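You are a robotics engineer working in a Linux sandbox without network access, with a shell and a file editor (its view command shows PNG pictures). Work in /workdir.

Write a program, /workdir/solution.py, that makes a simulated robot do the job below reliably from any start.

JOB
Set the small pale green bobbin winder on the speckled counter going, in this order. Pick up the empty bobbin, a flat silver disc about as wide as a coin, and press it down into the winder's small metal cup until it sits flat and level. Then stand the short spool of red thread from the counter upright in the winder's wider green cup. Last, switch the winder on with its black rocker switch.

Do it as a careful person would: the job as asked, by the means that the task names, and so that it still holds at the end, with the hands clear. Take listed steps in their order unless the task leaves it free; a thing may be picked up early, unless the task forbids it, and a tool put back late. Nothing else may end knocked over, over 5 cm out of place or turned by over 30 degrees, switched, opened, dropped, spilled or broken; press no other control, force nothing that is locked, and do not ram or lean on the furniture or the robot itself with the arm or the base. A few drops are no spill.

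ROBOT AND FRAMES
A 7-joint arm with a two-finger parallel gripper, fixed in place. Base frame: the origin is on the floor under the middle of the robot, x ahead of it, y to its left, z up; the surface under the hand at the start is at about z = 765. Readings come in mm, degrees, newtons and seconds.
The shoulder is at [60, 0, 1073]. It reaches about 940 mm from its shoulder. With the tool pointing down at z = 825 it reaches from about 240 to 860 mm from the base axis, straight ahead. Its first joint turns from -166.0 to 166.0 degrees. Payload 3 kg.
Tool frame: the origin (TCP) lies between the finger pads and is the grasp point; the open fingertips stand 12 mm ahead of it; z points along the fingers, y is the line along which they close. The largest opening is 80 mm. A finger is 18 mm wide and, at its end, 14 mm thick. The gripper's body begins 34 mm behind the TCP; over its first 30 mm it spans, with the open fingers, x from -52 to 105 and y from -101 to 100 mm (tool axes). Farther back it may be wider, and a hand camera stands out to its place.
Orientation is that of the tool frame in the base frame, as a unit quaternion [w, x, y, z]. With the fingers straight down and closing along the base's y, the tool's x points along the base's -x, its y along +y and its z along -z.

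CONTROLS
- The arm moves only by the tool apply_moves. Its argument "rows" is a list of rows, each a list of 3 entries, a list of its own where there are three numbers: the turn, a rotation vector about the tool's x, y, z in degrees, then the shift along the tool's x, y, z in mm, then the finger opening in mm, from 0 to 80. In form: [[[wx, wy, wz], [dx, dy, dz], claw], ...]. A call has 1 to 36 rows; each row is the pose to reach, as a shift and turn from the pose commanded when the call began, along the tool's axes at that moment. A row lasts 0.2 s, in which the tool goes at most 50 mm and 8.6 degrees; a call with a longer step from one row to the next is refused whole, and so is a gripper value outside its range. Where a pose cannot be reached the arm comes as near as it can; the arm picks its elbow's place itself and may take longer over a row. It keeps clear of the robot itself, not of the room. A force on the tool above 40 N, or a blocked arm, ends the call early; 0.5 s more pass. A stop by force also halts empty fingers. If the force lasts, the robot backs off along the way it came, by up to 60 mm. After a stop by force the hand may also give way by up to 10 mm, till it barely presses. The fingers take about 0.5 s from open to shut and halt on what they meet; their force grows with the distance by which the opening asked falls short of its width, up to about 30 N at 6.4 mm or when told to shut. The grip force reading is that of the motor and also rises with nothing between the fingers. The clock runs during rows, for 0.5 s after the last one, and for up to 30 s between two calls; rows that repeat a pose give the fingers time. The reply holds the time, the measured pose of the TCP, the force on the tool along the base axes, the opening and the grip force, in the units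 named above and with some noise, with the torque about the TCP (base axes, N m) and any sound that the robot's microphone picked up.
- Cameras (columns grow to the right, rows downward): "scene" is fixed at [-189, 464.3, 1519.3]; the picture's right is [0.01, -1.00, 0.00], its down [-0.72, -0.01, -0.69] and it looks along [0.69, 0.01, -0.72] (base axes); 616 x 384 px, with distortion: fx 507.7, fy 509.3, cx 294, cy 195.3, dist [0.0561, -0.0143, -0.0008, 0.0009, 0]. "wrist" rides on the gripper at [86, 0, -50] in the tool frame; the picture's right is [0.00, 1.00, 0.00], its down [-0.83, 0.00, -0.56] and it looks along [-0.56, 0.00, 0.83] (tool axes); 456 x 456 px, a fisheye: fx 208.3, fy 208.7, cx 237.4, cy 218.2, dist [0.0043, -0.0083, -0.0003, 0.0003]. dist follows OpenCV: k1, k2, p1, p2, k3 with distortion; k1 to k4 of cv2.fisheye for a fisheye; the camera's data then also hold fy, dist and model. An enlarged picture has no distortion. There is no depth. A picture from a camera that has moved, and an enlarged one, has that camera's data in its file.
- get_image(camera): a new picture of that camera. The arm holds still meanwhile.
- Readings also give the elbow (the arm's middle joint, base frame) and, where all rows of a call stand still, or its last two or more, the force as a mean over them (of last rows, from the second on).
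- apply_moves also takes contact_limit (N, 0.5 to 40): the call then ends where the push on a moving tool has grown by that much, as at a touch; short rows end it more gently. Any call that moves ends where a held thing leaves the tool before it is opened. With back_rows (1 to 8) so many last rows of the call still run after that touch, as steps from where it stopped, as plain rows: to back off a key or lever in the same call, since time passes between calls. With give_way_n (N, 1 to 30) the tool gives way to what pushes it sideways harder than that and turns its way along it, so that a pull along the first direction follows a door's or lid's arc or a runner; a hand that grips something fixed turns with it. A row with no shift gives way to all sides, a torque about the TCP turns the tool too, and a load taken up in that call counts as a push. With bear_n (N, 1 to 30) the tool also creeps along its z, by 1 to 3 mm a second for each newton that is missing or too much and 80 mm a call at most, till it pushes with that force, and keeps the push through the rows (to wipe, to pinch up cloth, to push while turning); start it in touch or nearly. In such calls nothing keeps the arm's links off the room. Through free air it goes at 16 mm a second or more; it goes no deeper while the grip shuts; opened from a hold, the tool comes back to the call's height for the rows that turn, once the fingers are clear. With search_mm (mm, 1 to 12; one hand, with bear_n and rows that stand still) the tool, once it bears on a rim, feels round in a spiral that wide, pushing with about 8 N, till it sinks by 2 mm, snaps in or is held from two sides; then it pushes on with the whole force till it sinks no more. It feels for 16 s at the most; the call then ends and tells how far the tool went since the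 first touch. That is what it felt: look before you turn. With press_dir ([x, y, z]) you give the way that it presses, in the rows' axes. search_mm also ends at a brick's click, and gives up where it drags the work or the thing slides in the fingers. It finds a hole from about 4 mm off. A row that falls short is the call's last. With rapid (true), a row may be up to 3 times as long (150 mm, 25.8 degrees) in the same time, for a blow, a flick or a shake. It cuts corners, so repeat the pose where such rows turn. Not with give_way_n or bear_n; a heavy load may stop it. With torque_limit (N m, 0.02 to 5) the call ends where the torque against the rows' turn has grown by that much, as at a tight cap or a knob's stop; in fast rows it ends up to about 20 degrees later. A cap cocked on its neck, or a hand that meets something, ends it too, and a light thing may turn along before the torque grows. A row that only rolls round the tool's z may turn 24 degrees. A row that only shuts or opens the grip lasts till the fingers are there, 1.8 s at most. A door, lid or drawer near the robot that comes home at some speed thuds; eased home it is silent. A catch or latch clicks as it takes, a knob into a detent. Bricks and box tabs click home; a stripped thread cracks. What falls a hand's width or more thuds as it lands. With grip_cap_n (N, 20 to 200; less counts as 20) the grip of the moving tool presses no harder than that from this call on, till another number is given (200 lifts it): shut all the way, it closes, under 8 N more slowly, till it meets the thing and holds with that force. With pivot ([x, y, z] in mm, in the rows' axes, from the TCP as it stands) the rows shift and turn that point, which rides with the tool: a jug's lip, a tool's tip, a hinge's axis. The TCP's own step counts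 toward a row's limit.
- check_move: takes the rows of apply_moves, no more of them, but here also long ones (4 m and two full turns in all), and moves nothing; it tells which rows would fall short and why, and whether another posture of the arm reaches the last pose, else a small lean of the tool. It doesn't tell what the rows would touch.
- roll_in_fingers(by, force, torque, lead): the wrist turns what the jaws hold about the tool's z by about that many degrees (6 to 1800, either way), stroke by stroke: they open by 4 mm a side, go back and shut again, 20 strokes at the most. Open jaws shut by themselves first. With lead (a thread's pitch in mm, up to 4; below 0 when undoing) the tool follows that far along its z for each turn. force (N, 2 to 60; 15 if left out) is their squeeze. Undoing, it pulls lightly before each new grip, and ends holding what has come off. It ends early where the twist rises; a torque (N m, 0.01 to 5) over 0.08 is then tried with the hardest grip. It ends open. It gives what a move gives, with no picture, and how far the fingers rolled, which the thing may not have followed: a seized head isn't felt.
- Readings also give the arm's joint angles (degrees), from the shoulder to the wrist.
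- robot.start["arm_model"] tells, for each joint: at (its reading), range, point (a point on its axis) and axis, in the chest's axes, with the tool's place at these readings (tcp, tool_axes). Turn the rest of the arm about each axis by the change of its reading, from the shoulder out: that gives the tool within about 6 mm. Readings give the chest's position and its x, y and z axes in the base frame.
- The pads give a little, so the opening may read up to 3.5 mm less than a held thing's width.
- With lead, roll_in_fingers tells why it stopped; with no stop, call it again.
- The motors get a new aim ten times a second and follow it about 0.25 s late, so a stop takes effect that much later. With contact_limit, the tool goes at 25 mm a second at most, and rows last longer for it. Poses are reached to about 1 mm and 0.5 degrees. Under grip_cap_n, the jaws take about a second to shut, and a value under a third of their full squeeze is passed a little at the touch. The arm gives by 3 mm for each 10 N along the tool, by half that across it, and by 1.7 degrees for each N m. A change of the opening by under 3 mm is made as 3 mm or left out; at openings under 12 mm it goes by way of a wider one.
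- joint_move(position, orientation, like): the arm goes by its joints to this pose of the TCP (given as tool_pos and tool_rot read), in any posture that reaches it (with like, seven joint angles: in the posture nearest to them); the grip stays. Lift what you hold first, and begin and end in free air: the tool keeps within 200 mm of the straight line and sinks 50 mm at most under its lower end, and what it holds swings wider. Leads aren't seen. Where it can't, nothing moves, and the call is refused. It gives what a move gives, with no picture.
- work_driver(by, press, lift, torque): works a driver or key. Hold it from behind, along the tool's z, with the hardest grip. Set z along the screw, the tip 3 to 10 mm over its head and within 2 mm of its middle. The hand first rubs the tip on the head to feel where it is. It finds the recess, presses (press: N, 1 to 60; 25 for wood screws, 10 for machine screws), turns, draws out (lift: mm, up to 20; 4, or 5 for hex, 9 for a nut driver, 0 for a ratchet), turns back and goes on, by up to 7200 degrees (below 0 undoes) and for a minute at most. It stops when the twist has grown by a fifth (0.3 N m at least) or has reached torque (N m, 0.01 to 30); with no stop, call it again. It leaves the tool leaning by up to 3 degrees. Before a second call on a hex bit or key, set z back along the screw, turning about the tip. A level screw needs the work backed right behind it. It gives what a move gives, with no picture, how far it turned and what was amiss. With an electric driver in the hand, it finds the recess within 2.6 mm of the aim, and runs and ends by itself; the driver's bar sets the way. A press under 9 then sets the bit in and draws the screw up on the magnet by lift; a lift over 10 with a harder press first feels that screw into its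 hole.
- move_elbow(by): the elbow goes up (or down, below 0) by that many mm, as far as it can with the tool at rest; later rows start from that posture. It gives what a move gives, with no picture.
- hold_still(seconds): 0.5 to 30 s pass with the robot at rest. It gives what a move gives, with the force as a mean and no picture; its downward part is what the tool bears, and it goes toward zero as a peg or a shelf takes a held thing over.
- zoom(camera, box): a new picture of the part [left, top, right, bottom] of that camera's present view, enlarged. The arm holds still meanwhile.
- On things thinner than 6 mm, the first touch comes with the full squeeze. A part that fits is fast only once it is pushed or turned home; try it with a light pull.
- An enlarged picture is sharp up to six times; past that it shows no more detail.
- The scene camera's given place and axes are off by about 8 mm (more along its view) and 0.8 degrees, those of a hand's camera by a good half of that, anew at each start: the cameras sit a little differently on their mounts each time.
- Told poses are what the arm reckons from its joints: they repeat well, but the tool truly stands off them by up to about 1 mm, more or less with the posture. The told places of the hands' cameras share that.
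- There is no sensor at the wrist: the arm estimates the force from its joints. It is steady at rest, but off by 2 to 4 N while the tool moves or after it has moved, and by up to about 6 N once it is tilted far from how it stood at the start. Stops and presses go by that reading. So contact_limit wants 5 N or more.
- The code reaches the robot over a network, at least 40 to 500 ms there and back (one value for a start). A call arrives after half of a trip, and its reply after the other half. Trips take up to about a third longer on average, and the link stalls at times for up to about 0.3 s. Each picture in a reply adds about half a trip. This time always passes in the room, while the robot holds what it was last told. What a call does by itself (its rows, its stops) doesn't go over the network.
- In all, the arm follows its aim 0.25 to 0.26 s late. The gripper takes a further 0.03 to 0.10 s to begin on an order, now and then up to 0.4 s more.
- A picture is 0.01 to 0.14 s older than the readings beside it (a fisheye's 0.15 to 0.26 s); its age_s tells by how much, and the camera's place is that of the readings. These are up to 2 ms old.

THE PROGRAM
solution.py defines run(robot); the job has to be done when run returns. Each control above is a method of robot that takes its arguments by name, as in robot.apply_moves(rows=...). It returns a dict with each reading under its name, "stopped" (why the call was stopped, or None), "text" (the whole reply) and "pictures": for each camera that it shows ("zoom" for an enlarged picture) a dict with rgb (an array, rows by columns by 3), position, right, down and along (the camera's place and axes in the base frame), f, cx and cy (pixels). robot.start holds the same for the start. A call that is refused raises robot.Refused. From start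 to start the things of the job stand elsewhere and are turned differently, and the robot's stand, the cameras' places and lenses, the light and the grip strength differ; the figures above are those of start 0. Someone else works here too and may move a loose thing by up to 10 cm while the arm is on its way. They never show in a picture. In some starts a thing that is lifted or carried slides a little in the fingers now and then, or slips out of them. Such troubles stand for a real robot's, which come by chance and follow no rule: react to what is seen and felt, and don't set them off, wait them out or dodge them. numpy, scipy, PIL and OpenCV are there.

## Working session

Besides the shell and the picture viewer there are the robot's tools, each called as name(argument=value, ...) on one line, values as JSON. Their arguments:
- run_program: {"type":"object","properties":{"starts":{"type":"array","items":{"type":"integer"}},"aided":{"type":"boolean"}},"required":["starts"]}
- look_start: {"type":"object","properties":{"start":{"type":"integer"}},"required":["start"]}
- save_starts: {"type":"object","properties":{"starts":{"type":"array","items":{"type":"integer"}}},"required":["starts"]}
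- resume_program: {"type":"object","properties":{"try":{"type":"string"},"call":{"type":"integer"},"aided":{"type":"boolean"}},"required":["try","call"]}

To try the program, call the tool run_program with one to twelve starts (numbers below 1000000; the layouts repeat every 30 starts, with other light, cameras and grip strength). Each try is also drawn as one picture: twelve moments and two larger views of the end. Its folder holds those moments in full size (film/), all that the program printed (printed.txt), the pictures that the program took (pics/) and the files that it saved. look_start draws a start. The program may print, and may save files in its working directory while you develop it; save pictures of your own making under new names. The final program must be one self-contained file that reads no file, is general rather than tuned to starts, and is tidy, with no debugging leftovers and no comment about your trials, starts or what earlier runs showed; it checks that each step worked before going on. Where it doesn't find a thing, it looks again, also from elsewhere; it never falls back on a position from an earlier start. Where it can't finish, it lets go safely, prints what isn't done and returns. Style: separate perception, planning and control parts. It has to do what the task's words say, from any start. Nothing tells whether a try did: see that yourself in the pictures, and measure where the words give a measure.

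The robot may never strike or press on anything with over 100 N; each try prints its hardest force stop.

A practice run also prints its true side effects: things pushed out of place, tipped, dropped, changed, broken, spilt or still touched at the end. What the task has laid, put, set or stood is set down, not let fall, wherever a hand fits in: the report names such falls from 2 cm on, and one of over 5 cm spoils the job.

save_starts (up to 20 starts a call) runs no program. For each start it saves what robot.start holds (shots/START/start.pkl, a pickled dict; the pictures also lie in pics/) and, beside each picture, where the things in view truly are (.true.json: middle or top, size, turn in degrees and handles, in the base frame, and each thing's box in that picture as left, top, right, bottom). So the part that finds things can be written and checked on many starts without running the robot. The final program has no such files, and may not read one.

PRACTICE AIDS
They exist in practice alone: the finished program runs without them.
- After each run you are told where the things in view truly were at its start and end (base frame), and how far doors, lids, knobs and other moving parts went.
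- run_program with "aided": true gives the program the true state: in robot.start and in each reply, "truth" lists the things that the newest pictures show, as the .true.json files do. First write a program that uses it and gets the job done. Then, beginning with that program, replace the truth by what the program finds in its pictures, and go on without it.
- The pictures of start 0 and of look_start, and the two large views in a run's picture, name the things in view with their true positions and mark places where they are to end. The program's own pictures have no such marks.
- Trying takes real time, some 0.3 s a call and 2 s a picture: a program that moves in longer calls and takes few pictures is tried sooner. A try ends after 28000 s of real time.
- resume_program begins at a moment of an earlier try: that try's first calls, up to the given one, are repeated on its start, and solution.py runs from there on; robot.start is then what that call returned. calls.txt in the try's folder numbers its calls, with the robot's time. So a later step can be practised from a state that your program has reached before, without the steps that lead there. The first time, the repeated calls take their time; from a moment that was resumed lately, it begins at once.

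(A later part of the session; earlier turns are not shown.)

View /workdir/runs/040_start154/film.png

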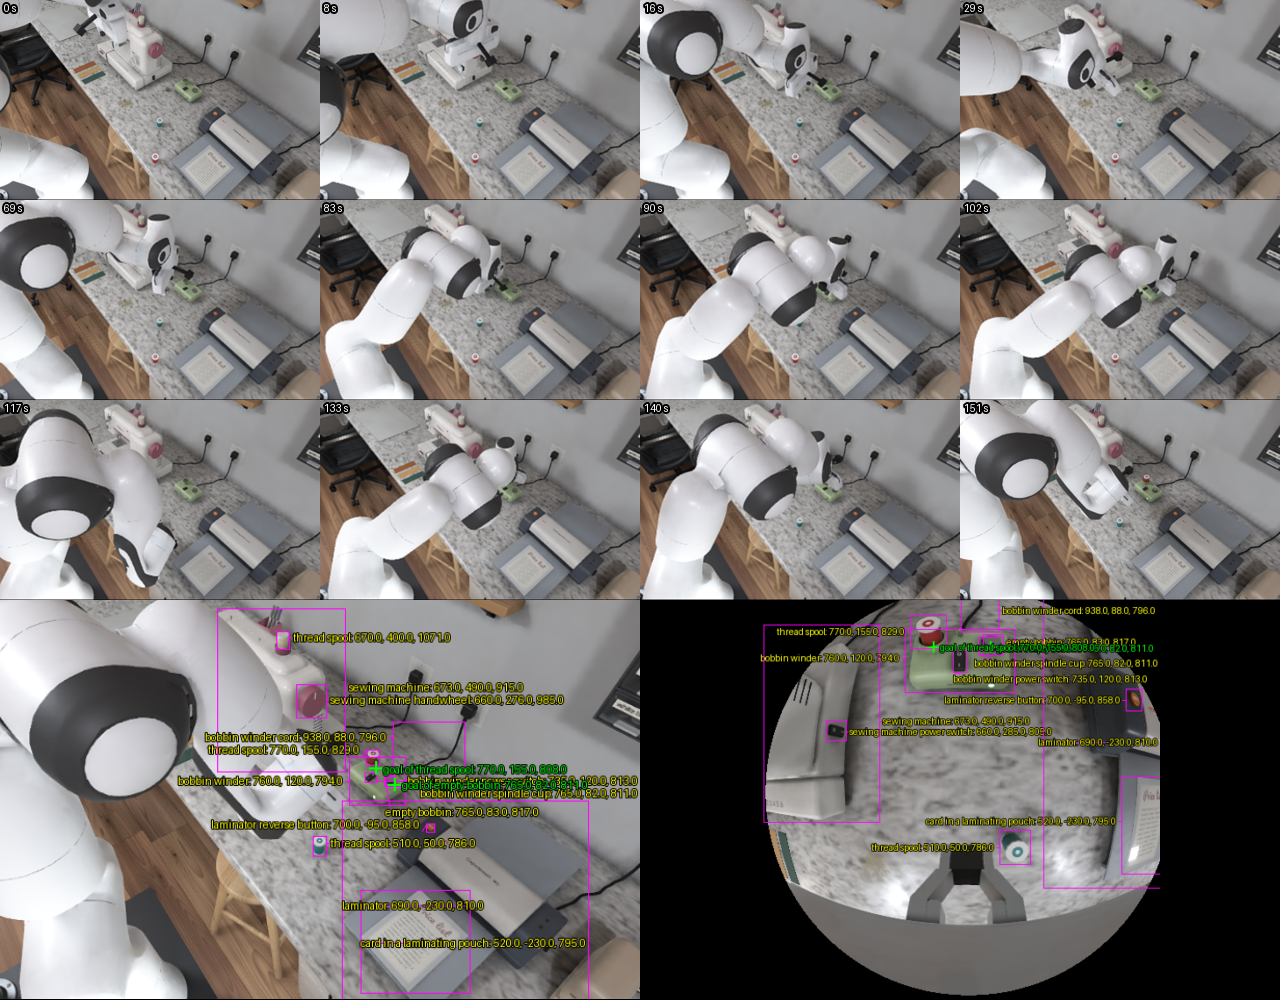

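run_program(starts=[161,162,163,164,165,166,167,168,169,170])

```text
start 161: the program ran to its end; ended at 264 s after 285 calls; force stops 0; side effects: bobbin was not pressed home; picture: runs/041_start161/film.png
truly, at the start (base frame, mm): empty bobbin middle [211.0, 501.0, 771.0], turned -13.0 degrees; bobbin winder bobbin seat top [448.0, 563.0, 811.0], turned -45.0 degrees; thread spool middle [279.0, 472.0, 786.0], turned 11.0 degrees; bobbin winder spool holder top [400.0, 619.0, 808.0], turned -45.0 degrees; bobbin winder power switch middle [400.0, 569.0, 813.0], turned to -7.0 degrees (shut -7.0, open 7.0); card in a laminating pouch middle [495.0, 170.0, 795.0], turned -45.0 degrees; laminator reverse button middle [527.0, 392.0, 858.0], slid to -0.0 (shut 0.0, open 3.0); thread spool middle [290.0, 361.0, 786.0], turned 45.0 degrees; laminator middle [615.0, 290.0, 810.0], turned -45.0 degrees
truly, at the end (base frame, mm): empty bobbin middle [386.0, 531.0, 775.0], turned -76.0 degrees; bobbin winder bobbin seat top [448.0, 563.0, 811.0], turned -45.0 degrees; thread spool middle [279.0, 472.0, 786.0], turned 11.0 degrees; bobbin winder spool holder top [400.0, 619.0, 808.0], turned -45.0 degrees; bobbin winder power switch middle [400.0, 569.0, 813.0], turned to -7.0 degrees (shut -7.0, open 7.0); thread spool middle [290.0, 361.0, 786.0], turned 45.0 degrees; sewing machine handwheel middle [236.0, 627.0, 985.0], turned to 0.0 degrees (shut 0.0, open 360.0); sewing machine stitch dial middle [131.0, 633.0, 915.0], turned to 0.0 degrees (shut 0.0, open 70.0); laminator reverse button middle [527.0, 392.0, 858.0], slid to -0.0 (shut 0.0, open 3.0); sewing machine power switch middle [230.0, 633.0, 805.0], turned to -7.0 degrees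 (shut -7.0, open 7.0); thread spool middle [156.0, 721.0, 1071.0], turned 45.0 degrees; bobbin winder spindle cup middle [448.0, 563.0, 811.0], turned to 0.0 degrees (shut 0.0, open 360.0); bobbin winder middle [417.0, 587.0, 794.0], turned -45.0 degrees; card in a laminating pouch middle [495.0, 170.0, 795.0], turned -45.0 degrees; sewing machine middle [94.0, 787.0, 915.0], turned -45.0 degrees
truly, parts that move: bobbin winder power switch turns from -7 (shut) to 7 (open) degrees: -7 at the start, -7 to -7 on the way, -7 at the end; laminator reverse button slides from 0 (shut) to 3 (open) mm: -0 at the start, -0 to -0 on the way, -0 at the end; sewing machine handwheel turns from 0 (shut) to 360 (open) degrees: 0 at the start, 0 to 0 on the way, 0 at the end; sewing machine stitch dial turns from 0 (shut) to 70 (open) degrees: 0 at the start, 0 to 0 on the way, 0 at the end; sewing machine power switch turns from -7 (shut) to 7 (open) degrees: -7 at the start, -7 to -7 on the way, -7 at the end; bobbin winder spindle cup turns from 0 (shut) to 360 (open) degrees: 0 at the start, 0 to 0 on the way, 0 at the end; sewing machine bobbin door turns from 0 (shut) to 92 (open) degrees: 0 at the start, 0 to 0 on the way, 0 at the end; sewing machine needle bar slides from 0 (shut) to 20 (open) mm: 0.3 at the start, 0.3 to 0.3 on the way, 0.3 at the end
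Stopped because the bobbin is nowhere in sight where the hand can take it. Not done: seat the bobbin in the metal cup; stand the red spool in the green cup; switch the winder on.

start 162: the program ran to its end; ended at 118 s after 84 calls; force stops 0; side effects: none; picture: runs/041_start162/film.png
truly, at the start (base frame, mm): empty bobbin middle [107.0, 414.0, 771.0], turned 162.0 degrees; bobbin winder bobbin seat top [483.0, 599.0, 811.0], turned -45.0 degrees; thread spool middle [491.0, 434.0, 786.0], turned -62.0 degrees; bobbin winder spool holder top [435.0, 654.0, 808.0], turned -45.0 degrees; bobbin winder power switch middle [435.0, 605.0, 813.0], turned to -7.0 degrees (shut -7.0, open 7.0); card in a laminating pouch middle [530.0, 205.0, 795.0], turned -45.0 degrees; laminator reverse button middle [562.0, 428.0, 858.0], slid to -0.0 (shut 0.0, open 3.0); laminator middle [651.0, 325.0, 810.0], turned -45.0 degrees
truly, at the end (base frame, mm): empty bobbin middle [484.0, 599.0, 817.0], turned 154.0 degrees; bobbin winder bobbin seat top [483.0, 599.0, 811.0], turned -64.0 degrees; thread spool middle [435.0, 654.0, 829.0], turned -31.0 degrees; bobbin winder spool holder top [435.0, 654.0, 808.0], turned -45.0 degrees; bobbin winder power switch middle [435.0, 604.0, 813.0], turned to 7.0 degrees (shut -7.0, open 7.0); thread spool middle [325.0, 396.0, 786.0], turned 45.0 degrees; sewing machine handwheel middle [271.0, 662.0, 985.0], turned to 0.0 degrees (shut 0.0, open 360.0); sewing machine power switch middle [265.0, 668.0, 805.0], turned to -7.0 degrees (shut -7.0, open 7.0); bobbin winder spindle cup middle [483.0, 599.0, 811.0], turned to 3581.0 degrees (shut 0.0, open 360.0); bobbin winder middle [453.0, 622.0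, 794.0], turned -45.0 degrees; laminator reverse button middle [562.0, 428.0, 858.0], slid to -0.0 (shut 0.0, open 3.0); thread spool middle [191.0, 757.0, 1071.0], turned 45.0 degrees; card in a laminating pouch middle [530.0, 205.0, 795.0], turned -45.0 degrees; sewing machine middle [129.0, 822.0, 915.0], turned -45.0 degrees; laminator middle [651.0, 325.0, 810.0], turned -45.0 degrees; bobbin winder cord middle [601.0, 725.0, 796.0]
truly, parts that move: bobbin winder power switch turns from -7 (shut) to 7 (open) degrees: -7 at the start, -7 to 7 on the way, 7 at the end; laminator reverse button slides from 0 (shut) to 3 (open) mm: -0 at the start, -0 to -0 on the way, -0 at the end; sewing machine handwheel turns from 0 (shut) to 360 (open) degrees: 0 at the start, 0 to 0 on the way, 0 at the end; bobbin winder spindle cup turns from 0 (shut) to 360 (open) degrees: 0 at the start, -1.2 to 3581 on the way, 3581 at the end; sewing machine stitch dial turns from 0 (shut) to 70 (open) degrees: 0 at the start, 0 to 0 on the way, 0 at the end; sewing machine power switch turns from -7 (shut) to 7 (open) degrees: -7 at the start, -7 to -7 on the way, -7 at the end
Done: the bobbin and the spool are in their cups and the winder runs.

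start 163: the program ran to its end; ended at 94 s after 81 calls; force stops 0; side effects: none; picture: runs/041_start163/film.png
truly, at the start (base frame, mm): empty bobbin middle [45.0, 608.0, 771.0], turned 79.0 degrees; bobbin winder bobbin seat top [483.0, 670.0, 811.0], turned -45.0 degrees; thread spool middle [93.0, 544.0, 786.0], turned -37.0 degrees; bobbin winder spool holder top [435.0, 725.0, 808.0], turned -45.0 degrees; bobbin winder power switch middle [435.0, 675.0, 813.0], turned to -7.0 degrees (shut -7.0, open 7.0); card in a laminating pouch middle [530.0, 276.0, 795.0], turned -45.0 degrees; laminator reverse button middle [562.0, 498.0, 858.0], slid to -0.0 (shut 0.0, open 3.0); thread spool middle [325.0, 467.0, 786.0], turned 45.0 degrees; laminator middle [651.0, 396.0, 810.0], turned -45.0 degrees
truly, at the end (base frame, mm): empty bobbin middle [483.0, 669.0, 817.0], turned -10.0 degrees; bobbin winder bobbin seat top [483.0, 670.0, 811.0], turned 175.0 degrees; thread spool middle [435.0, 725.0, 829.0], turned 3.0 degrees; bobbin winder spool holder top [435.0, 725.0, 808.0], turned -45.0 degrees; bobbin winder power switch middle [435.0, 675.0, 813.0], turned to 7.0 degrees (shut -7.0, open 7.0); thread spool middle [325.0, 467.0, 786.0], turned 45.0 degrees; sewing machine handwheel middle [271.0, 733.0, 985.0], turned to 0.0 degrees (shut 0.0, open 360.0); sewing machine power switch middle [265.0, 739.0, 805.0], turned to -7.0 degrees (shut -7.0, open 7.0); bobbin winder spindle cup middle [483.0, 670.0, 811.0], turned to 3100.0 degrees (shut 0.0, open 360.0); bobbin winder middle [453.0, 693.0, 794.0], turned -45.0 degrees; sewing machine stitch dial middle [167.0, 739.0, 915.0], turned to 0.0 degrees (shut 0.0, open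 70.0); laminator reverse button middle [562.0, 498.0, 858.0], slid to -0.0 (shut 0.0, open 3.0); thread spool middle [191.0, 827.0, 1071.0], turned 45.0 degrees; card in a laminating pouch middle [530.0, 276.0, 795.0], turned -45.0 degrees; sewing machine middle [129.0, 893.0, 915.0], turned -45.0 degrees; laminator middle [651.0, 396.0, 810.0], turned -45.0 degrees
truly, parts that move: bobbin winder power switch turns from -7 (shut) to 7 (open) degrees: -7 at the start, -7 to 7 on the way, 7 at the end; laminator reverse button slides from 0 (shut) to 3 (open) mm: -0 at the start, -0 to -0 on the way, -0 at the end; sewing machine handwheel turns from 0 (shut) to 360 (open) degrees: 0 at the start, 0 to 0 on the way, 0 at the end; sewing machine stitch dial turns from 0 (shut) to 70 (open) degrees: 0 at the start, 0 to 0 on the way, 0 at the end; bobbin winder spindle cup turns from 0 (shut) to 360 (open) degrees: 0 at the start, -0.8 to 3100 on the way, 3100 at the end; sewing machine power switch turns from -7 (shut) to 7 (open) degrees: -7 at the start, -7 to -7 on the way, -7 at the end; sewing machine bobbin door turns from 0 (shut) to 92 (open) degrees: 0 at the start, 0 to 0 on the way, 0 at the end
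Done: the bobbin and the spool are in their cups and the winder runs.

start 164: the program ran to its end; ended at 87 s after 77 calls; force stops 0; side effects: none; picture: runs/041_start164/film.png
truly, at the start (base frame, mm): empty bobbin middle [325.0, 339.0, 771.0], turned 152.0 degrees; bobbin winder bobbin seat top [448.0, 634.0, 811.0], turned -45.0 degrees; thread spool middle [181.0, 423.0, 786.0], turned -111.0 degrees; bobbin winder spool holder top [400.0, 689.0, 808.0], turned -45.0 degrees; bobbin winder power switch middle [400.0, 640.0, 813.0], turned to -7.0 degrees (shut -7.0, open 7.0); sewing machine stitch dial middle [131.0, 704.0, 915.0], turned to 0.0 degrees (shut 0.0, open 70.0); thread spool middle [156.0, 792.0, 1071.0], turned 45.0 degrees; leather bookmark middle [-106.0, 700.0, 766.0], turned -45.0 degrees; sewing machine handwheel middle [236.0, 698.0, 985.0], turned to 0.0 degrees (shut 0.0, open 360.0); leather bookmark middle [-145.0, 739.0, 766.0], turned -45.0 degrees
truly, at the end (base frame, mm): empty bobbin middle [448.0, 634.0, 817.0], turned -118.0 degrees; bobbin winder bobbin seat top [448.0, 634.0, 811.0], turned -25.0 degrees; thread spool middle [400.0, 689.0, 829.0], turned -61.0 degrees; bobbin winder spool holder top [400.0, 689.0, 808.0], turned -45.0 degrees; bobbin winder power switch middle [399.0, 640.0, 813.0], turned to 7.0 degrees (shut -7.0, open 7.0); thread spool middle [290.0, 431.0, 786.0], turned 45.0 degrees; sewing machine handwheel middle [236.0, 698.0, 985.0], turned to 0.0 degrees (shut 0.0, open 360.0); sewing machine power switch middle [230.0, 704.0, 805.0], turned to -7.0 degrees (shut -7.0, open 7.0); bobbin winder spindle cup middle [448.0, 634.0, 811.0], turned to 2900.3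 degrees (shut 0.0, open 360.0); bobbin winder middle [417.0, 658.0, 794.0], turned -45.0 degrees; laminator reverse button middle [527.0, 463.0, 858.0], slid to -0.0 (shut 0.0, open 3.0); thread spool middle [156.0, 792.0, 1071.0], turned 45.0 degrees; card in a laminating pouch middle [495.0, 240.0, 795.0], turned -45.0 degrees; sewing machine middle [94.0, 857.0, 915.0], turned -45.0 degrees; laminator middle [615.0, 361.0, 810.0], turned -45.0 degrees; bobbin winder cord middle [566.0, 761.0, 796.0]
truly, parts that move: bobbin winder power switch turns from -7 (shut) to 7 (open) degrees: -7 at the start, -7 to 7 on the way, 7 at the end; sewing machine stitch dial turns from 0 (shut) to 70 (open) degrees: 0 at the start, 0 to 0 on the way, 0 at the end; sewing machine handwheel turns from 0 (shut) to 360 (open) degrees: 0 at the start, 0 to 0 on the way, 0 at the end; laminator reverse button slides from 0 (shut) to 3 (open) mm: -0 at the start, -0 to -0 on the way, -0 at the end; sewing machine power switch turns from -7 (shut) to 7 (open) degrees: -7 at the start, -7 to -7 on the way, -7 at the end; bobbin winder spindle cup turns from 0 (shut) to 360 (open) degrees: 0 at the start, -0.1 to 2900.3 on the way, 2900.3 at the end
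Done: the bobbin and the spool are in their cups and the winder runs.

start 165: the program ran to its end; ended at 105 s after 78 calls; force stops 0; side effects: none; picture: runs/041_start165/film.png
truly, at the start (base frame, mm): empty bobbin middle [324.0, 345.0, 771.0], turned -31.0 degrees; bobbin winder bobbin seat top [448.0, 634.0, 811.0], turned -45.0 degrees; thread spool middle [264.0, 267.0, 786.0], turned 118.0 degrees; bobbin winder spool holder top [400.0, 689.0, 808.0], turned -45.0 degrees; bobbin winder power switch middle [400.0, 640.0, 813.0], turned to -7.0 degrees (shut -7.0, open 7.0); sewing machine stitch dial middle [131.0, 704.0, 915.0], turned to 0.0 degrees (shut 0.0, open 70.0); sewing machine handwheel middle [236.0, 698.0, 985.0], turned to 0.0 degrees (shut 0.0, open 360.0); thread spool middle [156.0, 792.0, 1071.0], turned 45.0 degrees; thread spool middle [290.0, 431.0, 786.0], turned 45.0 degrees
truly, at the end (base frame, mm): empty bobbin middle [447.0, 633.0, 817.0], turned -141.0 degrees; bobbin winder bobbin seat top [448.0, 634.0, 811.0], turned 100.0 degrees; thread spool middle [399.0, 690.0, 829.0], turned -123.0 degrees; bobbin winder spool holder top [400.0, 689.0, 808.0], turned -45.0 degrees; bobbin winder power switch middle [400.0, 640.0, 813.0], turned to 7.0 degrees (shut -7.0, open 7.0); thread spool middle [290.0, 431.0, 786.0], turned 45.0 degrees; sewing machine handwheel middle [236.0, 698.0, 985.0], turned to 0.0 degrees (shut 0.0, open 360.0); sewing machine power switch middle [230.0, 704.0, 805.0], turned to -7.0 degrees (shut -7.0, open 7.0); bobbin winder spindle cup middle [448.0, 634.0, 811.0], turned to 3384.8 degrees (shut 0.0, open 360.0); bobbin winder middle [417.0, 658.0, 794.0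], turned -45.0 degrees; sewing machine stitch dial middle [131.0, 704.0, 915.0], turned to 0.0 degrees (shut 0.0, open 70.0); laminator reverse button middle [527.0, 463.0, 858.0], slid to -0.0 (shut 0.0, open 3.0); thread spool middle [156.0, 792.0, 1071.0], turned 45.0 degrees; card in a laminating pouch middle [495.0, 240.0, 795.0], turned -45.0 degrees; sewing machine middle [94.0, 857.0, 915.0], turned -45.0 degrees; laminator middle [615.0, 360.0, 810.0], turned -45.0 degrees
truly, parts that move: bobbin winder power switch turns from -7 (shut) to 7 (open) degrees: -7 at the start, -7 to 7 on the way, 7 at the end; sewing machine stitch dial turns from 0 (shut) to 70 (open) degrees: 0 at the start, 0 to 0 on the way, 0 at the end; sewing machine handwheel turns from 0 (shut) to 360 (open) degrees: 0 at the start, 0 to 0 on the way, 0 at the end; laminator reverse button slides from 0 (shut) to 3 (open) mm: -0 at the start, -0 to -0 on the way, -0 at the end; sewing machine power switch turns from -7 (shut) to 7 (open) degrees: -7 at the start, -7 to -7 on the way, -7 at the end; bobbin winder spindle cup turns from 0 (shut) to 360 (open) degrees: 0 at the start, -4.8 to 3384.8 on the way, 3384.8 at the end
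Done: the bobbin and the spool are in their cups and the winder runs.

start 166: the program ran to its end; ended at 125 s after 88 calls; force stops 0; side effects: none; picture: runs/041_start166/film.png
truly, at the start (base frame, mm): empty bobbin middle [292.0, 276.0, 771.0], turned 113.0 degrees; bobbin winder bobbin seat top [448.0, 634.0, 811.0], turned -45.0 degrees; thread spool middle [470.0, 515.0, 786.0], turned 17.0 degrees; bobbin winder spool holder top [400.0, 689.0, 808.0], turned -45.0 degrees; bobbin winder power switch middle [400.0, 640.0, 813.0], turned to -7.0 degrees (shut -7.0, open 7.0); sewing machine stitch dial middle [131.0, 704.0, 915.0], turned to 0.0 degrees (shut 0.0, open 70.0); thread spool middle [156.0, 792.0, 1071.0], turned 45.0 degrees; sewing machine handwheel middle [236.0, 698.0, 985.0], turned to 0.0 degrees (shut 0.0, open 360.0)
truly, at the end (base frame, mm): empty bobbin middle [448.0, 635.0, 817.0], turned 172.0 degrees; bobbin winder bobbin seat top [448.0, 634.0, 811.0], turned -29.0 degrees; thread spool middle [400.0, 689.0, 829.0], turned 178.0 degrees; bobbin winder spool holder top [400.0, 689.0, 808.0], turned -45.0 degrees; bobbin winder power switch middle [399.0, 640.0, 813.0], turned to 7.0 degrees (shut -7.0, open 7.0); thread spool middle [290.0, 431.0, 786.0], turned 45.0 degrees; sewing machine handwheel middle [236.0, 698.0, 985.0], turned to 0.0 degrees (shut 0.0, open 360.0); sewing machine power switch middle [230.0, 704.0, 805.0], turned to -7.0 degrees (shut -7.0, open 7.0); bobbin winder spindle cup middle [448.0, 634.0, 811.0], turned to 3615.7 degrees (shut 0.0, open 360.0); bobbin winder middle [417.0, 658.0, 794.0], turned -45.0 degrees; sewing machine stitch dial middle [131.0,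 704.0, 915.0], turned to 0.0 degrees (shut 0.0, open 70.0); laminator reverse button middle [527.0, 463.0, 858.0], slid to -0.0 (shut 0.0, open 3.0); thread spool middle [156.0, 792.0, 1071.0], turned 45.0 degrees; card in a laminating pouch middle [495.0, 240.0, 795.0], turned -45.0 degrees; sewing machine middle [94.0, 857.0, 915.0], turned -45.0 degrees; laminator middle [615.0, 360.0, 810.0], turned -45.0 degrees
truly, parts that move: bobbin winder power switch turns from -7 (shut) to 7 (open) degrees: -7 at the start, -7 to 7 on the way, 7 at the end; sewing machine stitch dial turns from 0 (shut) to 70 (open) degrees: 0 at the start, 0 to 0 on the way, 0 at the end; sewing machine handwheel turns from 0 (shut) to 360 (open) degrees: 0 at the start, 0 to 0 on the way, 0 at the end; laminator reverse button slides from 0 (shut) to 3 (open) mm: -0 at the start, -0 to -0 on the way, -0 at the end; bobbin winder spindle cup turns from 0 (shut) to 360 (open) degrees: 0 at the start, 0 to 3615.7 on the way, 3615.7 at the end; sewing machine power switch turns from -7 (shut) to 7 (open) degrees: -7 at the start, -7 to -7 on the way, -7 at the end
Done: the bobbin and the spool are in their cups and the winder runs.

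start 167: the program ran to its end; ended at 115 s after 78 calls; force stops 0; side effects: none; picture: runs/041_start167/film.png
truly, at the start (base frame, mm): empty bobbin middle [37.0, 549.0, 771.0], turned 177.0 degrees; bobbin winder bobbin seat top [448.0, 634.0, 811.0], turned -45.0 degrees; thread spool middle [194.0, 623.0, 786.0], turned 124.0 degrees; bobbin winder spool holder top [400.0, 689.0, 808.0], turned -45.0 degrees; bobbin winder power switch middle [400.0, 640.0, 813.0], turned to -7.0 degrees (shut -7.0, open 7.0); sewing machine stitch dial middle [131.0, 704.0, 915.0], turned to 0.0 degrees (shut 0.0, open 70.0); sewing machine handwheel middle [236.0, 698.0, 985.0], turned to 0.0 degrees (shut 0.0, open 360.0); thread spool middle [156.0, 792.0, 1071.0], turned 45.0 degrees; leather bookmark middle [-106.0, 700.0, 766.0], turned -45.0 degrees; sewing machine middle [94.0, 857.0, 915.0], turned -45.0 degrees; thread spool middle [290.0, 431.0, 786.0], turned 45.0 degrees; sewing machine power switch middle [230.0, 704.0, 805.0], turned to -7.0 degrees (shut -7.0, open 7.0); leather bookmark middle [-145.0, 739.0, 766.0], turned -45.0 degrees
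truly, at the end (base frame, mm): empty bobbin middle [448.0, 633.0, 817.0], turned -144.0 degrees; bobbin winder bobbin seat top [448.0, 634.0, 811.0], turned -32.0 degrees; thread spool middle [399.0, 689.0, 829.0], turned 22.0 degrees; bobbin winder spool holder top [400.0, 689.0, 808.0], turned -45.0 degrees; bobbin winder power switch middle [399.0, 640.0, 813.0], turned to 7.0 degrees (shut -7.0, open 7.0); thread spool middle [290.0, 431.0, 786.0], turned 45.0 degrees; sewing machine handwheel middle [236.0, 698.0, 985.0], turned to 0.0 degrees (shut 0.0, open 360.0); sewing machine power switch middle [230.0, 704.0, 805.0], turned to -7.0 degrees (shut -7.0, open 7.0); bobbin winder spindle cup middle [448.0, 634.0, 811.0], turned to 3252.7 degrees (shut 0.0, open 360.0); bobbin winder middle [417.0, 658.0, 794.0], turned -45.0 degrees; sewing machine stitch dial middle [131.0, 704.0, 915.0], turned to 0.0 degrees (shut 0.0, open 70.0); laminator reverse button middle [527.0, 463.0, 858.0], slid to -0.0 (shut 0.0, open 3.0); thread spool middle [156.0, 792.0, 1071.0], turned 45.0 degrees; card in a laminating pouch middle [495.0, 240.0, 795.0], turned -45.0 degrees; sewing machine middle [94.0, 857.0, 915.0], turned -45.0 degrees; laminator middle [615.0, 361.0, 810.0], turned -45.0 degrees
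truly, parts that move: bobbin winder power switch turns from -7 (shut) to 7 (open) degrees: -7 at the start, -7 to 7 on the way, 7 at the end; sewing machine stitch dial turns from 0 (shut) to 70 (open) degrees: 0 at the start, 0 to 0 on the way, 0 at the end; sewing machine handwheel turns from 0 (shut) to 360 (open) degrees: 0 at the start, 0 to 0 on the way, 0 at the end; sewing machine power switch turns from -7 (shut) to 7 (open) degrees: -7 at the start, -7 to -7 on the way, -7 at the end; laminator reverse button slides from 0 (shut) to 3 (open) mm: -0 at the start, -0 to -0 on the way, -0 at the end; bobbin winder spindle cup turns from 0 (shut) to 360 (open) degrees: 0 at the start, -0.5 to 3252.7 on the way, 3252.7 at the end; sewing machine bobbin door turns from 0 (shut) to 92 (open) degrees: 0 at the start, 0 to 0 on the way, 0 at the end
Done: the bobbin and the spool are in their cups and the winder runs.

start 168: the program ran to its end; ended at 127 s after 78 calls; force stops 0; side effects: none; picture: runs/041_start168/film.png
truly, at the start (base frame, mm): empty bobbin middle [411.0, 530.0, 771.0], turned 102.0 degrees; bobbin winder bobbin seat top [412.0, 670.0, 811.0], turned -45.0 degrees; thread spool middle [91.0, 439.0, 786.0], turned -51.0 degrees; bobbin winder spool holder top [364.0, 725.0, 808.0], turned -45.0 degrees; bobbin winder power switch middle [364.0, 675.0, 813.0], turned to -7.0 degrees (shut -7.0, open 7.0); card in a laminating pouch middle [460.0, 276.0, 795.0], turned -45.0 degrees; laminator reverse button middle [492.0, 498.0, 858.0], slid to -0.0 (shut 0.0, open 3.0); laminator middle [580.0, 396.0, 810.0], turned -45.0 degrees; white buttons drawer middle [767.0, 549.0, 1162.0], slid to 0.0 (shut 0.0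, open 101.0); teal buttons drawer middle [767.0, 549.0, 1220.0], slid to 0.0 (shut 0.0, open 101.0)
truly, at the end (base frame, mm): empty bobbin middle [412.0, 669.0, 817.0], turned -30.0 degrees; bobbin winder bobbin seat top [412.0, 670.0, 811.0], turned 83.0 degrees; thread spool middle [366.0, 724.0, 829.0], turned -2.0 degrees; bobbin winder spool holder top [364.0, 725.0, 808.0], turned -45.0 degrees; bobbin winder power switch middle [364.0, 675.0, 813.0], turned to 7.0 degrees (shut -7.0, open 7.0); thread spool middle [255.0, 467.0, 786.0], turned 45.0 degrees; sewing machine handwheel middle [201.0, 733.0, 985.0], turned to 0.0 degrees (shut 0.0, open 360.0); sewing machine power switch middle [195.0, 739.0, 805.0], turned to -7.0 degrees (shut -7.0, open 7.0); bobbin winder spindle cup middle [412.0, 670.0, 811.0], turned to 4448.0 degrees (shut 0.0, open 360.0); bobbin winder middle [382.0, 693.0, 794.0], turned -45.0 degrees; laminator reverse button middle [492.0, 498.0, 858.0], slid to -0.0 (shut 0.0, open 3.0); thread spool middle [120.0, 827.0, 1071.0], turned 45.0 degrees; card in a laminating pouch middle [460.0, 276.0, 795.0], turned -45.0 degrees; sewing machine middle [59.0, 893.0, 915.0], turned -45.0 degrees; laminator middle [580.0, 396.0, 810.0], turned -45.0 degrees; bobbin winder cord middle [531.0, 796.0, 796.0]
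truly, parts that move: bobbin winder power switch turns from -7 (shut) to 7 (open) degrees: -7 at the start, -7 to 7 on the way, 7 at the end; laminator reverse button slides from 0 (shut) to 3 (open) mm: -0 at the start, -0 to -0 on the way, -0 at the end; white buttons drawer slides from 0 (shut) to 101 (open) mm: 0 at the start, 0 to 0 on the way, 0 at the end; teal buttons drawer slides from 0 (shut) to 101 (open) mm: 0 at the start, 0 to 0 on the way, 0 at the end; sewing machine handwheel turns from 0 (shut) to 360 (open) degrees: 0 at the start, 0 to 0 on the way, 0 at the end; sewing machine power switch turns from -7 (shut) to 7 (open) degrees: -7 at the start, -7 to -7 on the way, -7 at the end; bobbin winder spindle cup turns from 0 (shut) to 360 (open) degrees: 0 at the start, -0.4 to 4448 on the way, 4448 at the end; sewing machine stitch dial turns from 0 (shut) to 70 (open) degrees: 0 at the start, 0 to 0 on the way, 0 at the end
Done: the bobbin and the spool are in their cups and the winder runs.

start 169: the program ran to its end; ended at 287 s after 204 calls; force stops 0; side effects: none; picture: runs/041_start169/film.png
truly, at the start (base frame, mm): empty bobbin middle [279.0, 603.0, 771.0], turned -166.0 degrees; bobbin winder bobbin seat top [483.0, 670.0, 811.0], turned -45.0 degrees; thread spool middle [388.0, 479.0, 786.0], turned -11.0 degrees; bobbin winder spool holder top [435.0, 725.0, 808.0], turned -45.0 degrees; bobbin winder power switch middle [435.0, 675.0, 813.0], turned to -7.0 degrees (shut -7.0, open 7.0); sewing machine handwheel middle [271.0, 733.0, 985.0], turned to 0.0 degrees (shut 0.0, open 360.0); sewing machine stitch dial middle [167.0, 739.0, 915.0], turned to 0.0 degrees (shut 0.0, open 70.0); thread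 spool middle [191.0, 827.0, 1071.0], turned 45.0 degrees; thread spool middle [325.0, 467.0, 786.0], turned 45.0 degrees; sewing machine power switch middle [265.0, 739.0, 805.0], turned to -7.0 degrees (shut -7.0, open 7.0)
truly, at the end (base frame, mm): empty bobbin middle [482.0, 670.0, 817.0], turned 135.0 degrees; bobbin winder bobbin seat top [483.0, 670.0, 811.0], turned 53.0 degrees; thread spool middle [435.0, 725.0, 829.0], turned -175.0 degrees; bobbin winder spool holder top [435.0, 725.0, 808.0], turned -45.0 degrees; bobbin winder power switch middle [435.0, 675.0, 813.0], turned to 7.0 degrees (shut -7.0, open 7.0); thread spool middle [325.0, 467.0, 786.0], turned 45.0 degrees; sewing machine handwheel middle [271.0, 733.0, 985.0], turned to 0.0 degrees (shut 0.0, open 360.0); sewing machine power switch middle [265.0, 739.0, 805.0], turned to -7.0 degrees (shut -7.0, open 7.0); bobbin winder spindle cup middle [483.0, 670.0, 811.0], turned to 4057.7 degrees (shut 0.0, open 360.0); bobbin winder middle [453.0, 693.0, 794.0], turned -45.0 degrees; laminator reverse button middle [562.0, 498.0, 858.0], slid to -0.0 (shut 0.0, open 3.0); thread spool middle [191.0, 827.0, 1071.0], turned 45.0 degrees; card in a laminating pouch middle [530.0, 276.0, 795.0], turned -45.0 degrees; sewing machine middle [129.0, 893.0, 915.0], turned -45.0 degrees; laminator middle [651.0, 396.0, 810.0], turned -45.0 degrees; bobbin winder cord middle [602.0, 796.0, 796.0]
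truly, parts that move: bobbin winder power switch turns from -7 (shut) to 7 (open) degrees: -7 at the start, -7 to 7 on the way, 7 at the end; sewing machine handwheel turns from 0 (shut) to 360 (open) degrees: 0 at the start, 0 to 0 on the way, 0 at the end; sewing machine stitch dial turns from 0 (shut) to 70 (open) degrees: 0 at the start, 0 to 0 on the way, 0 at the end; sewing machine power switch turns from -7 (shut) to 7 (open) degrees: -7 at the start, -7 to -7 on the way, -7 at the end; laminator reverse button slides from 0 (shut) to 3 (open) mm: -0 at the start, -0 to -0 on the way, -0 at the end; bobbin winder spindle cup turns from 0 (shut) to 360 (open) degrees: 0 at the start, 0 to 4057.7 on the way, 4057.7 at the end
Done: the bobbin and the spool are in their cups and the winder runs.

start 170: the program ran to its end; ended at 113 s after 83 calls; force stops 0; side effects: none; picture: runs/041_start170/film.png
truly, at the start (base frame, mm): empty bobbin middle [267.0, 675.0, 771.0], turned 41.0 degrees; bobbin winder bobbin seat top [412.0, 670.0, 811.0], turned -45.0 degrees; thread spool middle [315.0, 631.0, 786.0], turned 105.0 degrees; bobbin winder spool holder top [364.0, 725.0, 808.0], turned -45.0 degrees; bobbin winder power switch middle [364.0, 675.0, 813.0], turned to -7.0 degrees (shut -7.0, open 7.0); card in a laminating pouch middle [460.0, 276.0, 795.0], turned -45.0 degrees; laminator reverse button middle [491.0, 499.0, 858.0], slid to -0.0 (shut 0.0, open 3.0); thread spool middle [255.0, 467.0, 786.0], turned 45.0 degrees; laminator middle [580.0, 396.0, 810.0], turned -45.0 degrees; button middle [750.0, 533.0, 1150.0], turned -64.0 degrees
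truly, at the end (base frame, mm): empty bobbin middle [411.0, 669.0, 817.0], turned -36.0 degrees; bobbin winder bobbin seat top [412.0, 670.0, 811.0], turned 10.0 degrees; thread spool middle [364.0, 725.0, 829.0], turned 132.0 degrees; bobbin winder spool holder top [364.0, 725.0, 808.0], turned -45.0 degrees; bobbin winder power switch middle [364.0, 675.0, 813.0], turned to 7.0 degrees (shut -7.0, open 7.0); thread spool middle [255.0, 467.0, 786.0], turned 45.0 degrees; sewing machine handwheel middle [200.0, 733.0, 985.0], turned to 0.0 degrees (shut 0.0, open 360.0); sewing machine power switch middle [194.0, 739.0, 805.0], turned to -7.0 degrees (shut -7.0, open 7.0); bobbin winder spindle cup middle [412.0, 670.0, 811.0], turned to 3295.1 degrees (shut 0.0, open 360.0); bobbin winder middle [382.0, 693.0, 794.0], turned -45.0 degrees; sewing machine stitch dial middle [96.0, 739.0, 915.0], turned to 0.0 degrees (shut 0.0, open 70.0); laminator reverse button middle [491.0, 499.0, 858.0], slid to -0.0 (shut 0.0, open 3.0); thread spool middle [120.0, 827.0, 1071.0], turned 45.0 degrees; card in a laminating pouch middle [460.0, 276.0, 795.0], turned -45.0 degrees; sewing machine middle [58.0, 893.0, 915.0], turned -45.0 degrees; laminator middle [580.0, 396.0, 810.0], turned -45.0 degrees
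truly, parts that move: bobbin winder power switch turns from -7 (shut) to 7 (open) degrees: -7 at the start, -7 to 7 on the way, 7 at the end; laminator reverse button slides from 0 (shut) to 3 (open) mm: -0 at the start, -0 to -0 on the way, -0 at the end; sewing machine handwheel turns from 0 (shut) to 360 (open) degrees: 0 at the start, 0 to 0 on the way, 0 at the end; sewing machine stitch dial turns from 0 (shut) to 70 (open) degrees: 0 at the start, 0 to 0 on the way, 0 at the end; sewing machine power switch turns from -7 (shut) to 7 (open) degrees: -7 at the start, -7 to -7 on the way, -7 at the end; bobbin winder spindle cup turns from 0 (shut) to 360 (open) degrees: 0 at the start, 0 to 3295.1 on the way, 3295.1 at the end
Done: the bobbin and the spool are in their cups and the winder runs.
```

View /workdir/runs/041_start161/film.png

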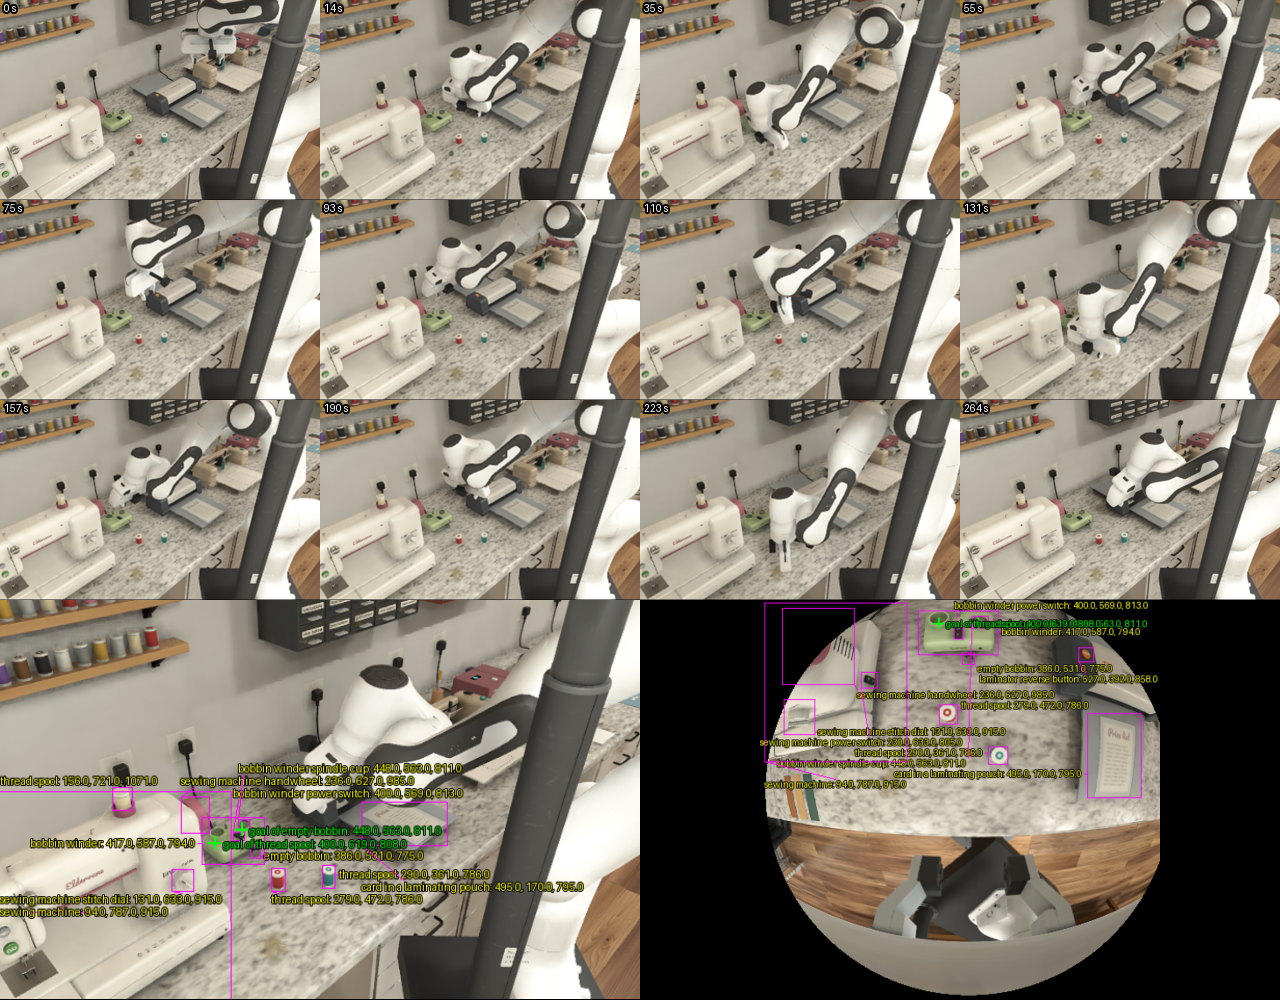

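```bash
cd /workdir && ls runs/041_start161 runs/041_start161/pics | head -30; ls runs/041_start161/pics | wc -l; cut -c1-170 runs/041_start161/calls.txt | head -120; cat dev/trace.py | head -80
```

```text
runs/041_start161:
calls.txt
film
film.png
pics
printed.txt
solution.py

runs/041_start161/pics:
000_scene.json
000_scene.png
000_wrist.json
000_wrist.png
002_scene.json
002_scene.png
003_zoom.json
003_zoom.png
005_wrist.json
005_wrist.png
008_wrist.json
008_wrist.png
010_wrist.json
010_wrist.png
013_wrist.json
013_wrist.png
015_wrist.json
015_wrist.png
018_wrist.json
018_wrist.png
019_zoom.json
466
1 1.0 s apply_moves
2 1.1 s get_image
3 1.5 s zoom
4 3.7 s apply_moves
5 3.9 s get_image
6 7.3 s apply_moves
7 7.4 s get_image
8 10.8 s apply_moves
9 11.0 s get_image
10 14.3 s apply_moves
11 14.5 s get_image
12 17.6 s apply_moves
13 17.7 s get_image
14 20.1 s apply_moves
15 20.3 s get_image
16 20.6 s zoom
17 23.1 s apply_moves
18 23.2 s zoom
19 26.2 s apply_moves
20 26.4 s zoom
21 26.9 s zoom
22 27.4 s zoom
23 27.9 s zoom
24 28.4 s zoom
25 29.0 s zoom
26 29.6 s zoom
27 30.1 s zoom
28 30.5 s zoom
29 30.9 s zoom
30 34.9 s apply_moves
31 35.1 s get_image
32 35.6 s zoom
33 38.8 s apply_moves
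34 40.2 s apply_moves
35 41.2 s apply_moves
36 41.6 s zoom
37 49.4 s apply_moves
38 50.6 s apply_moves
39 52.0 s apply_moves
40 52.2 s zoom
41 52.5 s zoom
42 53.0 s zoom
43 53.4 s zoom
44 53.8 s zoom
45 54.2 s zoom
46 54.8 s zoom
47 55.1 s zoom
48 55.4 s zoom
49 56.6 s apply_moves
50 56.8 s zoom
51 59.7 s apply_moves
52 59.9 s zoom
53 60.4 s zoom
54 60.9 s zoom
55 61.4 s zoom
56 61.9 s zoom
57 62.5 s zoom
58 63.1 s zoom
59 63.5 s zoom
60 64.0 s zoom
61 64.5 s zoom
62 70.0 s apply_moves
63 71.8 s apply_moves
64 71.9 s zoom
65 72.3 s zoom
66 72.7 s zoom
67 73.1 s zoom
68 73.5 s zoom
69 73.8 s zoom
70 74.3 s zoom
71 74.8 s zoom
72 75.3 s zoom
73 75.7 s zoom
74 76.2 s zoom
75 76.6 s zoom
76 77.1 s zoom
77 77.5 s zoom
78 77.8 s zoom
79 78.1 s zoom
80 78.5 s zoom
81 78.8 s zoom
82 79.0 s zoom
83 82.5 s apply_moves
84 82.6 s zoom
85 83.0 s zoom
86 83.4 s zoom
87 83.7 s zoom
88 84.1 s zoom
89 84.5 s zoom
90 85.0 s zoom
91 85.4 s zoom
92 85.9 s zoom
93 86.3 s zoom
94 86.8 s zoom
95 87.2 s zoom
96 87.7 s zoom
97 88.1 s zoom
98 88.4 s zoom
99 88.7 s zoom
100 89.0 s zoom
101 92.2 s apply_moves
102 92.4 s zoom
103 92.8 s zoom
104 93.2 s zoom
105 93.5 s zoom
106 93.9 s zoom
107 94.4 s zoom
108 94.8 s zoom
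109 95.3 s zoom
110 95.8 s zoom
111 96.2 s zoom
112 96.7 s zoom
113 97.1 s zoom
114 97.6 s zoom
115 98.0 s zoom
116 98.3 s zoom
117 98.6 s zoom
118 98.9 s zoom
119 99.2 s zoom
120 99.5 s zoom

# ---- development tracing
import pickle as _pk, time as _tm, traceback as _tb
_LOG=[]; _OUT=[]; _ST={'tag':'','truth':None,'F':None,'t':0}
def _say(*a): _OUT.append('%5.1f '%_ST['t']+' '.join(str(x) for x in a))
def _loc(p): return (_ST['F'] or _ST['job'].world.winder).to_local(np.array(p,float)).round(1).tolist()
def _tr(kind):
    t=_ST['truth']
    if not t or kind not in(BOBBIN,SPOOL): return ''
    x=_ST.get(kind)
    if not x: return ''
    return ' TRUE %s tilt %s'%(_loc(x['centre']),x['tilt'])
def _fmt(x):
    if isinstance(x,Thing):
        if np.linalg.norm(x.centre)<150:
            y=x.carried_by(_ST['job'].arm.measured_pose); return 'load%s lean %.1f at %s'%(x.centre.round(1).tolist(),y.lean(_ST['job'].arm.pose.yaw),_loc(y.centre))+_tr(x.kind)
        return '%s %s tilt %.0f hd %.0f'%(x.kind.name,_loc(x.centre),x.tilt,heading(x.axis)-_ST['job'].world.winder.yaw)+_tr(x.kind)
    if isinstance(x,Plan): return 'plan %s cost %.0f yaw %.0f pitch %.0f top %.0f'%(_loc(x.pose.p),x.cost,x.pose.yaw-_ST['job'].world.winder.yaw,x.pose.pitch,max([p.p[2] for p in x.route or [x.pose]])-765)
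    if isinstance(x,Frame): return 'frame %s %.1f'%(_loc(x.origin),x.yaw-(_ST['F'].yaw if _ST['F'] else 0))
    if isinstance(x,np.ndarray) and x.shape==(3,): return str(_loc(x))
    if isinstance(x,np.ndarray): return str(x.round(2).tolist())
    if isinstance(x,(tuple,list)): return '('+', '.join(_fmt(y) for y in x)+')'
    if isinstance(x,(float,np.floating)): return '%.2f'%x
    return str(x)
class _Rec:
    def __init__(s,robot): s._r=robot; s.start=robot.start; s.Refused=robot.Refused; _LOG.append(('start',{},robot.start,'')); s.see(robot.start)
    def see(s,r):
        t=r.get('truth'); _ST['t']=r.get('time_s',_ST['t'])
        if t:
            if _ST['F'] is None: _ST['F']=Frame(np.array(t[1]['top'])-turn(UP*t[1]['yaw'])@[38,5,0],t[1]['yaw'])
            _ST['truth']=t
            for k,x in enumerate(t[:3]):
                if x['name']=='empty bobbin': _ST[BOBBIN]=x
                if x['name']=='thread spool' and k and t[k-1]['name'].endswith('seat'): _ST[SPOOL]=x
    def __getattr__(s,n):
        f=getattr(s._r,n)
        def call(**k):
            r=f(**k); _LOG.append((n,k,r,_ST['tag'])); s.see(r)
            if n=='apply_moves' and (r['stopped'] or 'heard' in r['text'] or 'short' in r['text']):
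                _say('  #%d'%(len(_LOG)-1),'stop:',(r['stopped'] or '')[:62],_loc(r['tool_pos']),'w',r['gripper_width'],[l for l in r['text'].splitlines() if l.startswith('heard') or 'short' in l])
            return r
        return call
def _wrap(owner,name,show=True,tag=True):
    f=getattr(owner,name) if owner else globals()[name]
    def g(*a,**k):
        old=_ST['tag']
        if tag: _ST['tag']=old+'/'+name+''.join(':'+x.name.split()[-1] for x in a if isinstance(x,Kind))
        t=_tm.process_time()
        try: r=f(*a,**k)
        finally: _ST['tag']=old
        if show: _say('#%d'%(len(_LOG)-1),old.split('/')[-1]+'.'+name,'->',_fmt(r),'(%.0fs)'%(_tm.process_time()-t) if _tm.process_time()-t>3 else '')
        return r
    setattr(owner,name,g) if owner else globals().__setitem__(name,g)
for _n in('survey','load','pick_up','insert','set_down','let_go','count_seated','switch_on','look_into_cup','withdraw','examine'): _wrap(Job,_n,_n in('insert','count_seated'))
for _n in('take_hints','rough_winder','exact_winder','cup','inspect','scan','load','lamp','bobbin_is_level'): _wrap(Eyes,_n)
_wrap(None,'bobbin_in_cup')
for _n in('insertion','set_down','switch_press'): _wrap(Planner,_n)
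_wrap(None,'calibrate'); _wrap(None,'find_landmark')
_grasp=Planner.grasp
def _g(self,*thing):
    r=_grasp(self,*thing)
    if isinstance(self.arm,Arm): _say('grasp ->',_fmt(r))
    return r
Planner.grasp=_g
_wrap(Planner,'elbow_swing')
_td=Arm.touch_down
def _t(self,z,force):
    _td(self,z,force); _say('#%d'%(len(_LOG)-1),'touch dz %.1f'%(self.position[2]-z-5),'xy err',(self.position-self.pose.p)[:2].round(1),'joints',self.joints.round())
Arm.touch_down=_t
_ji=Job.__init__
def _j(self,robot): _ji(self,robot); _ST['job']=self
Job.__init__=_j
def _save():
    import os
    out=[]
    for i,(n,k,r,t) in enumerate(_LOG):
        r=dict(r)
        if r.get('pictures'):
            r['pictures']={c:dict(p) for c,p in r['pictures'].items()}
            for p in r['pictures'].values(): p['rgb']=cv2.imencode('.png',p['rgb'])[1].tobytes()
```

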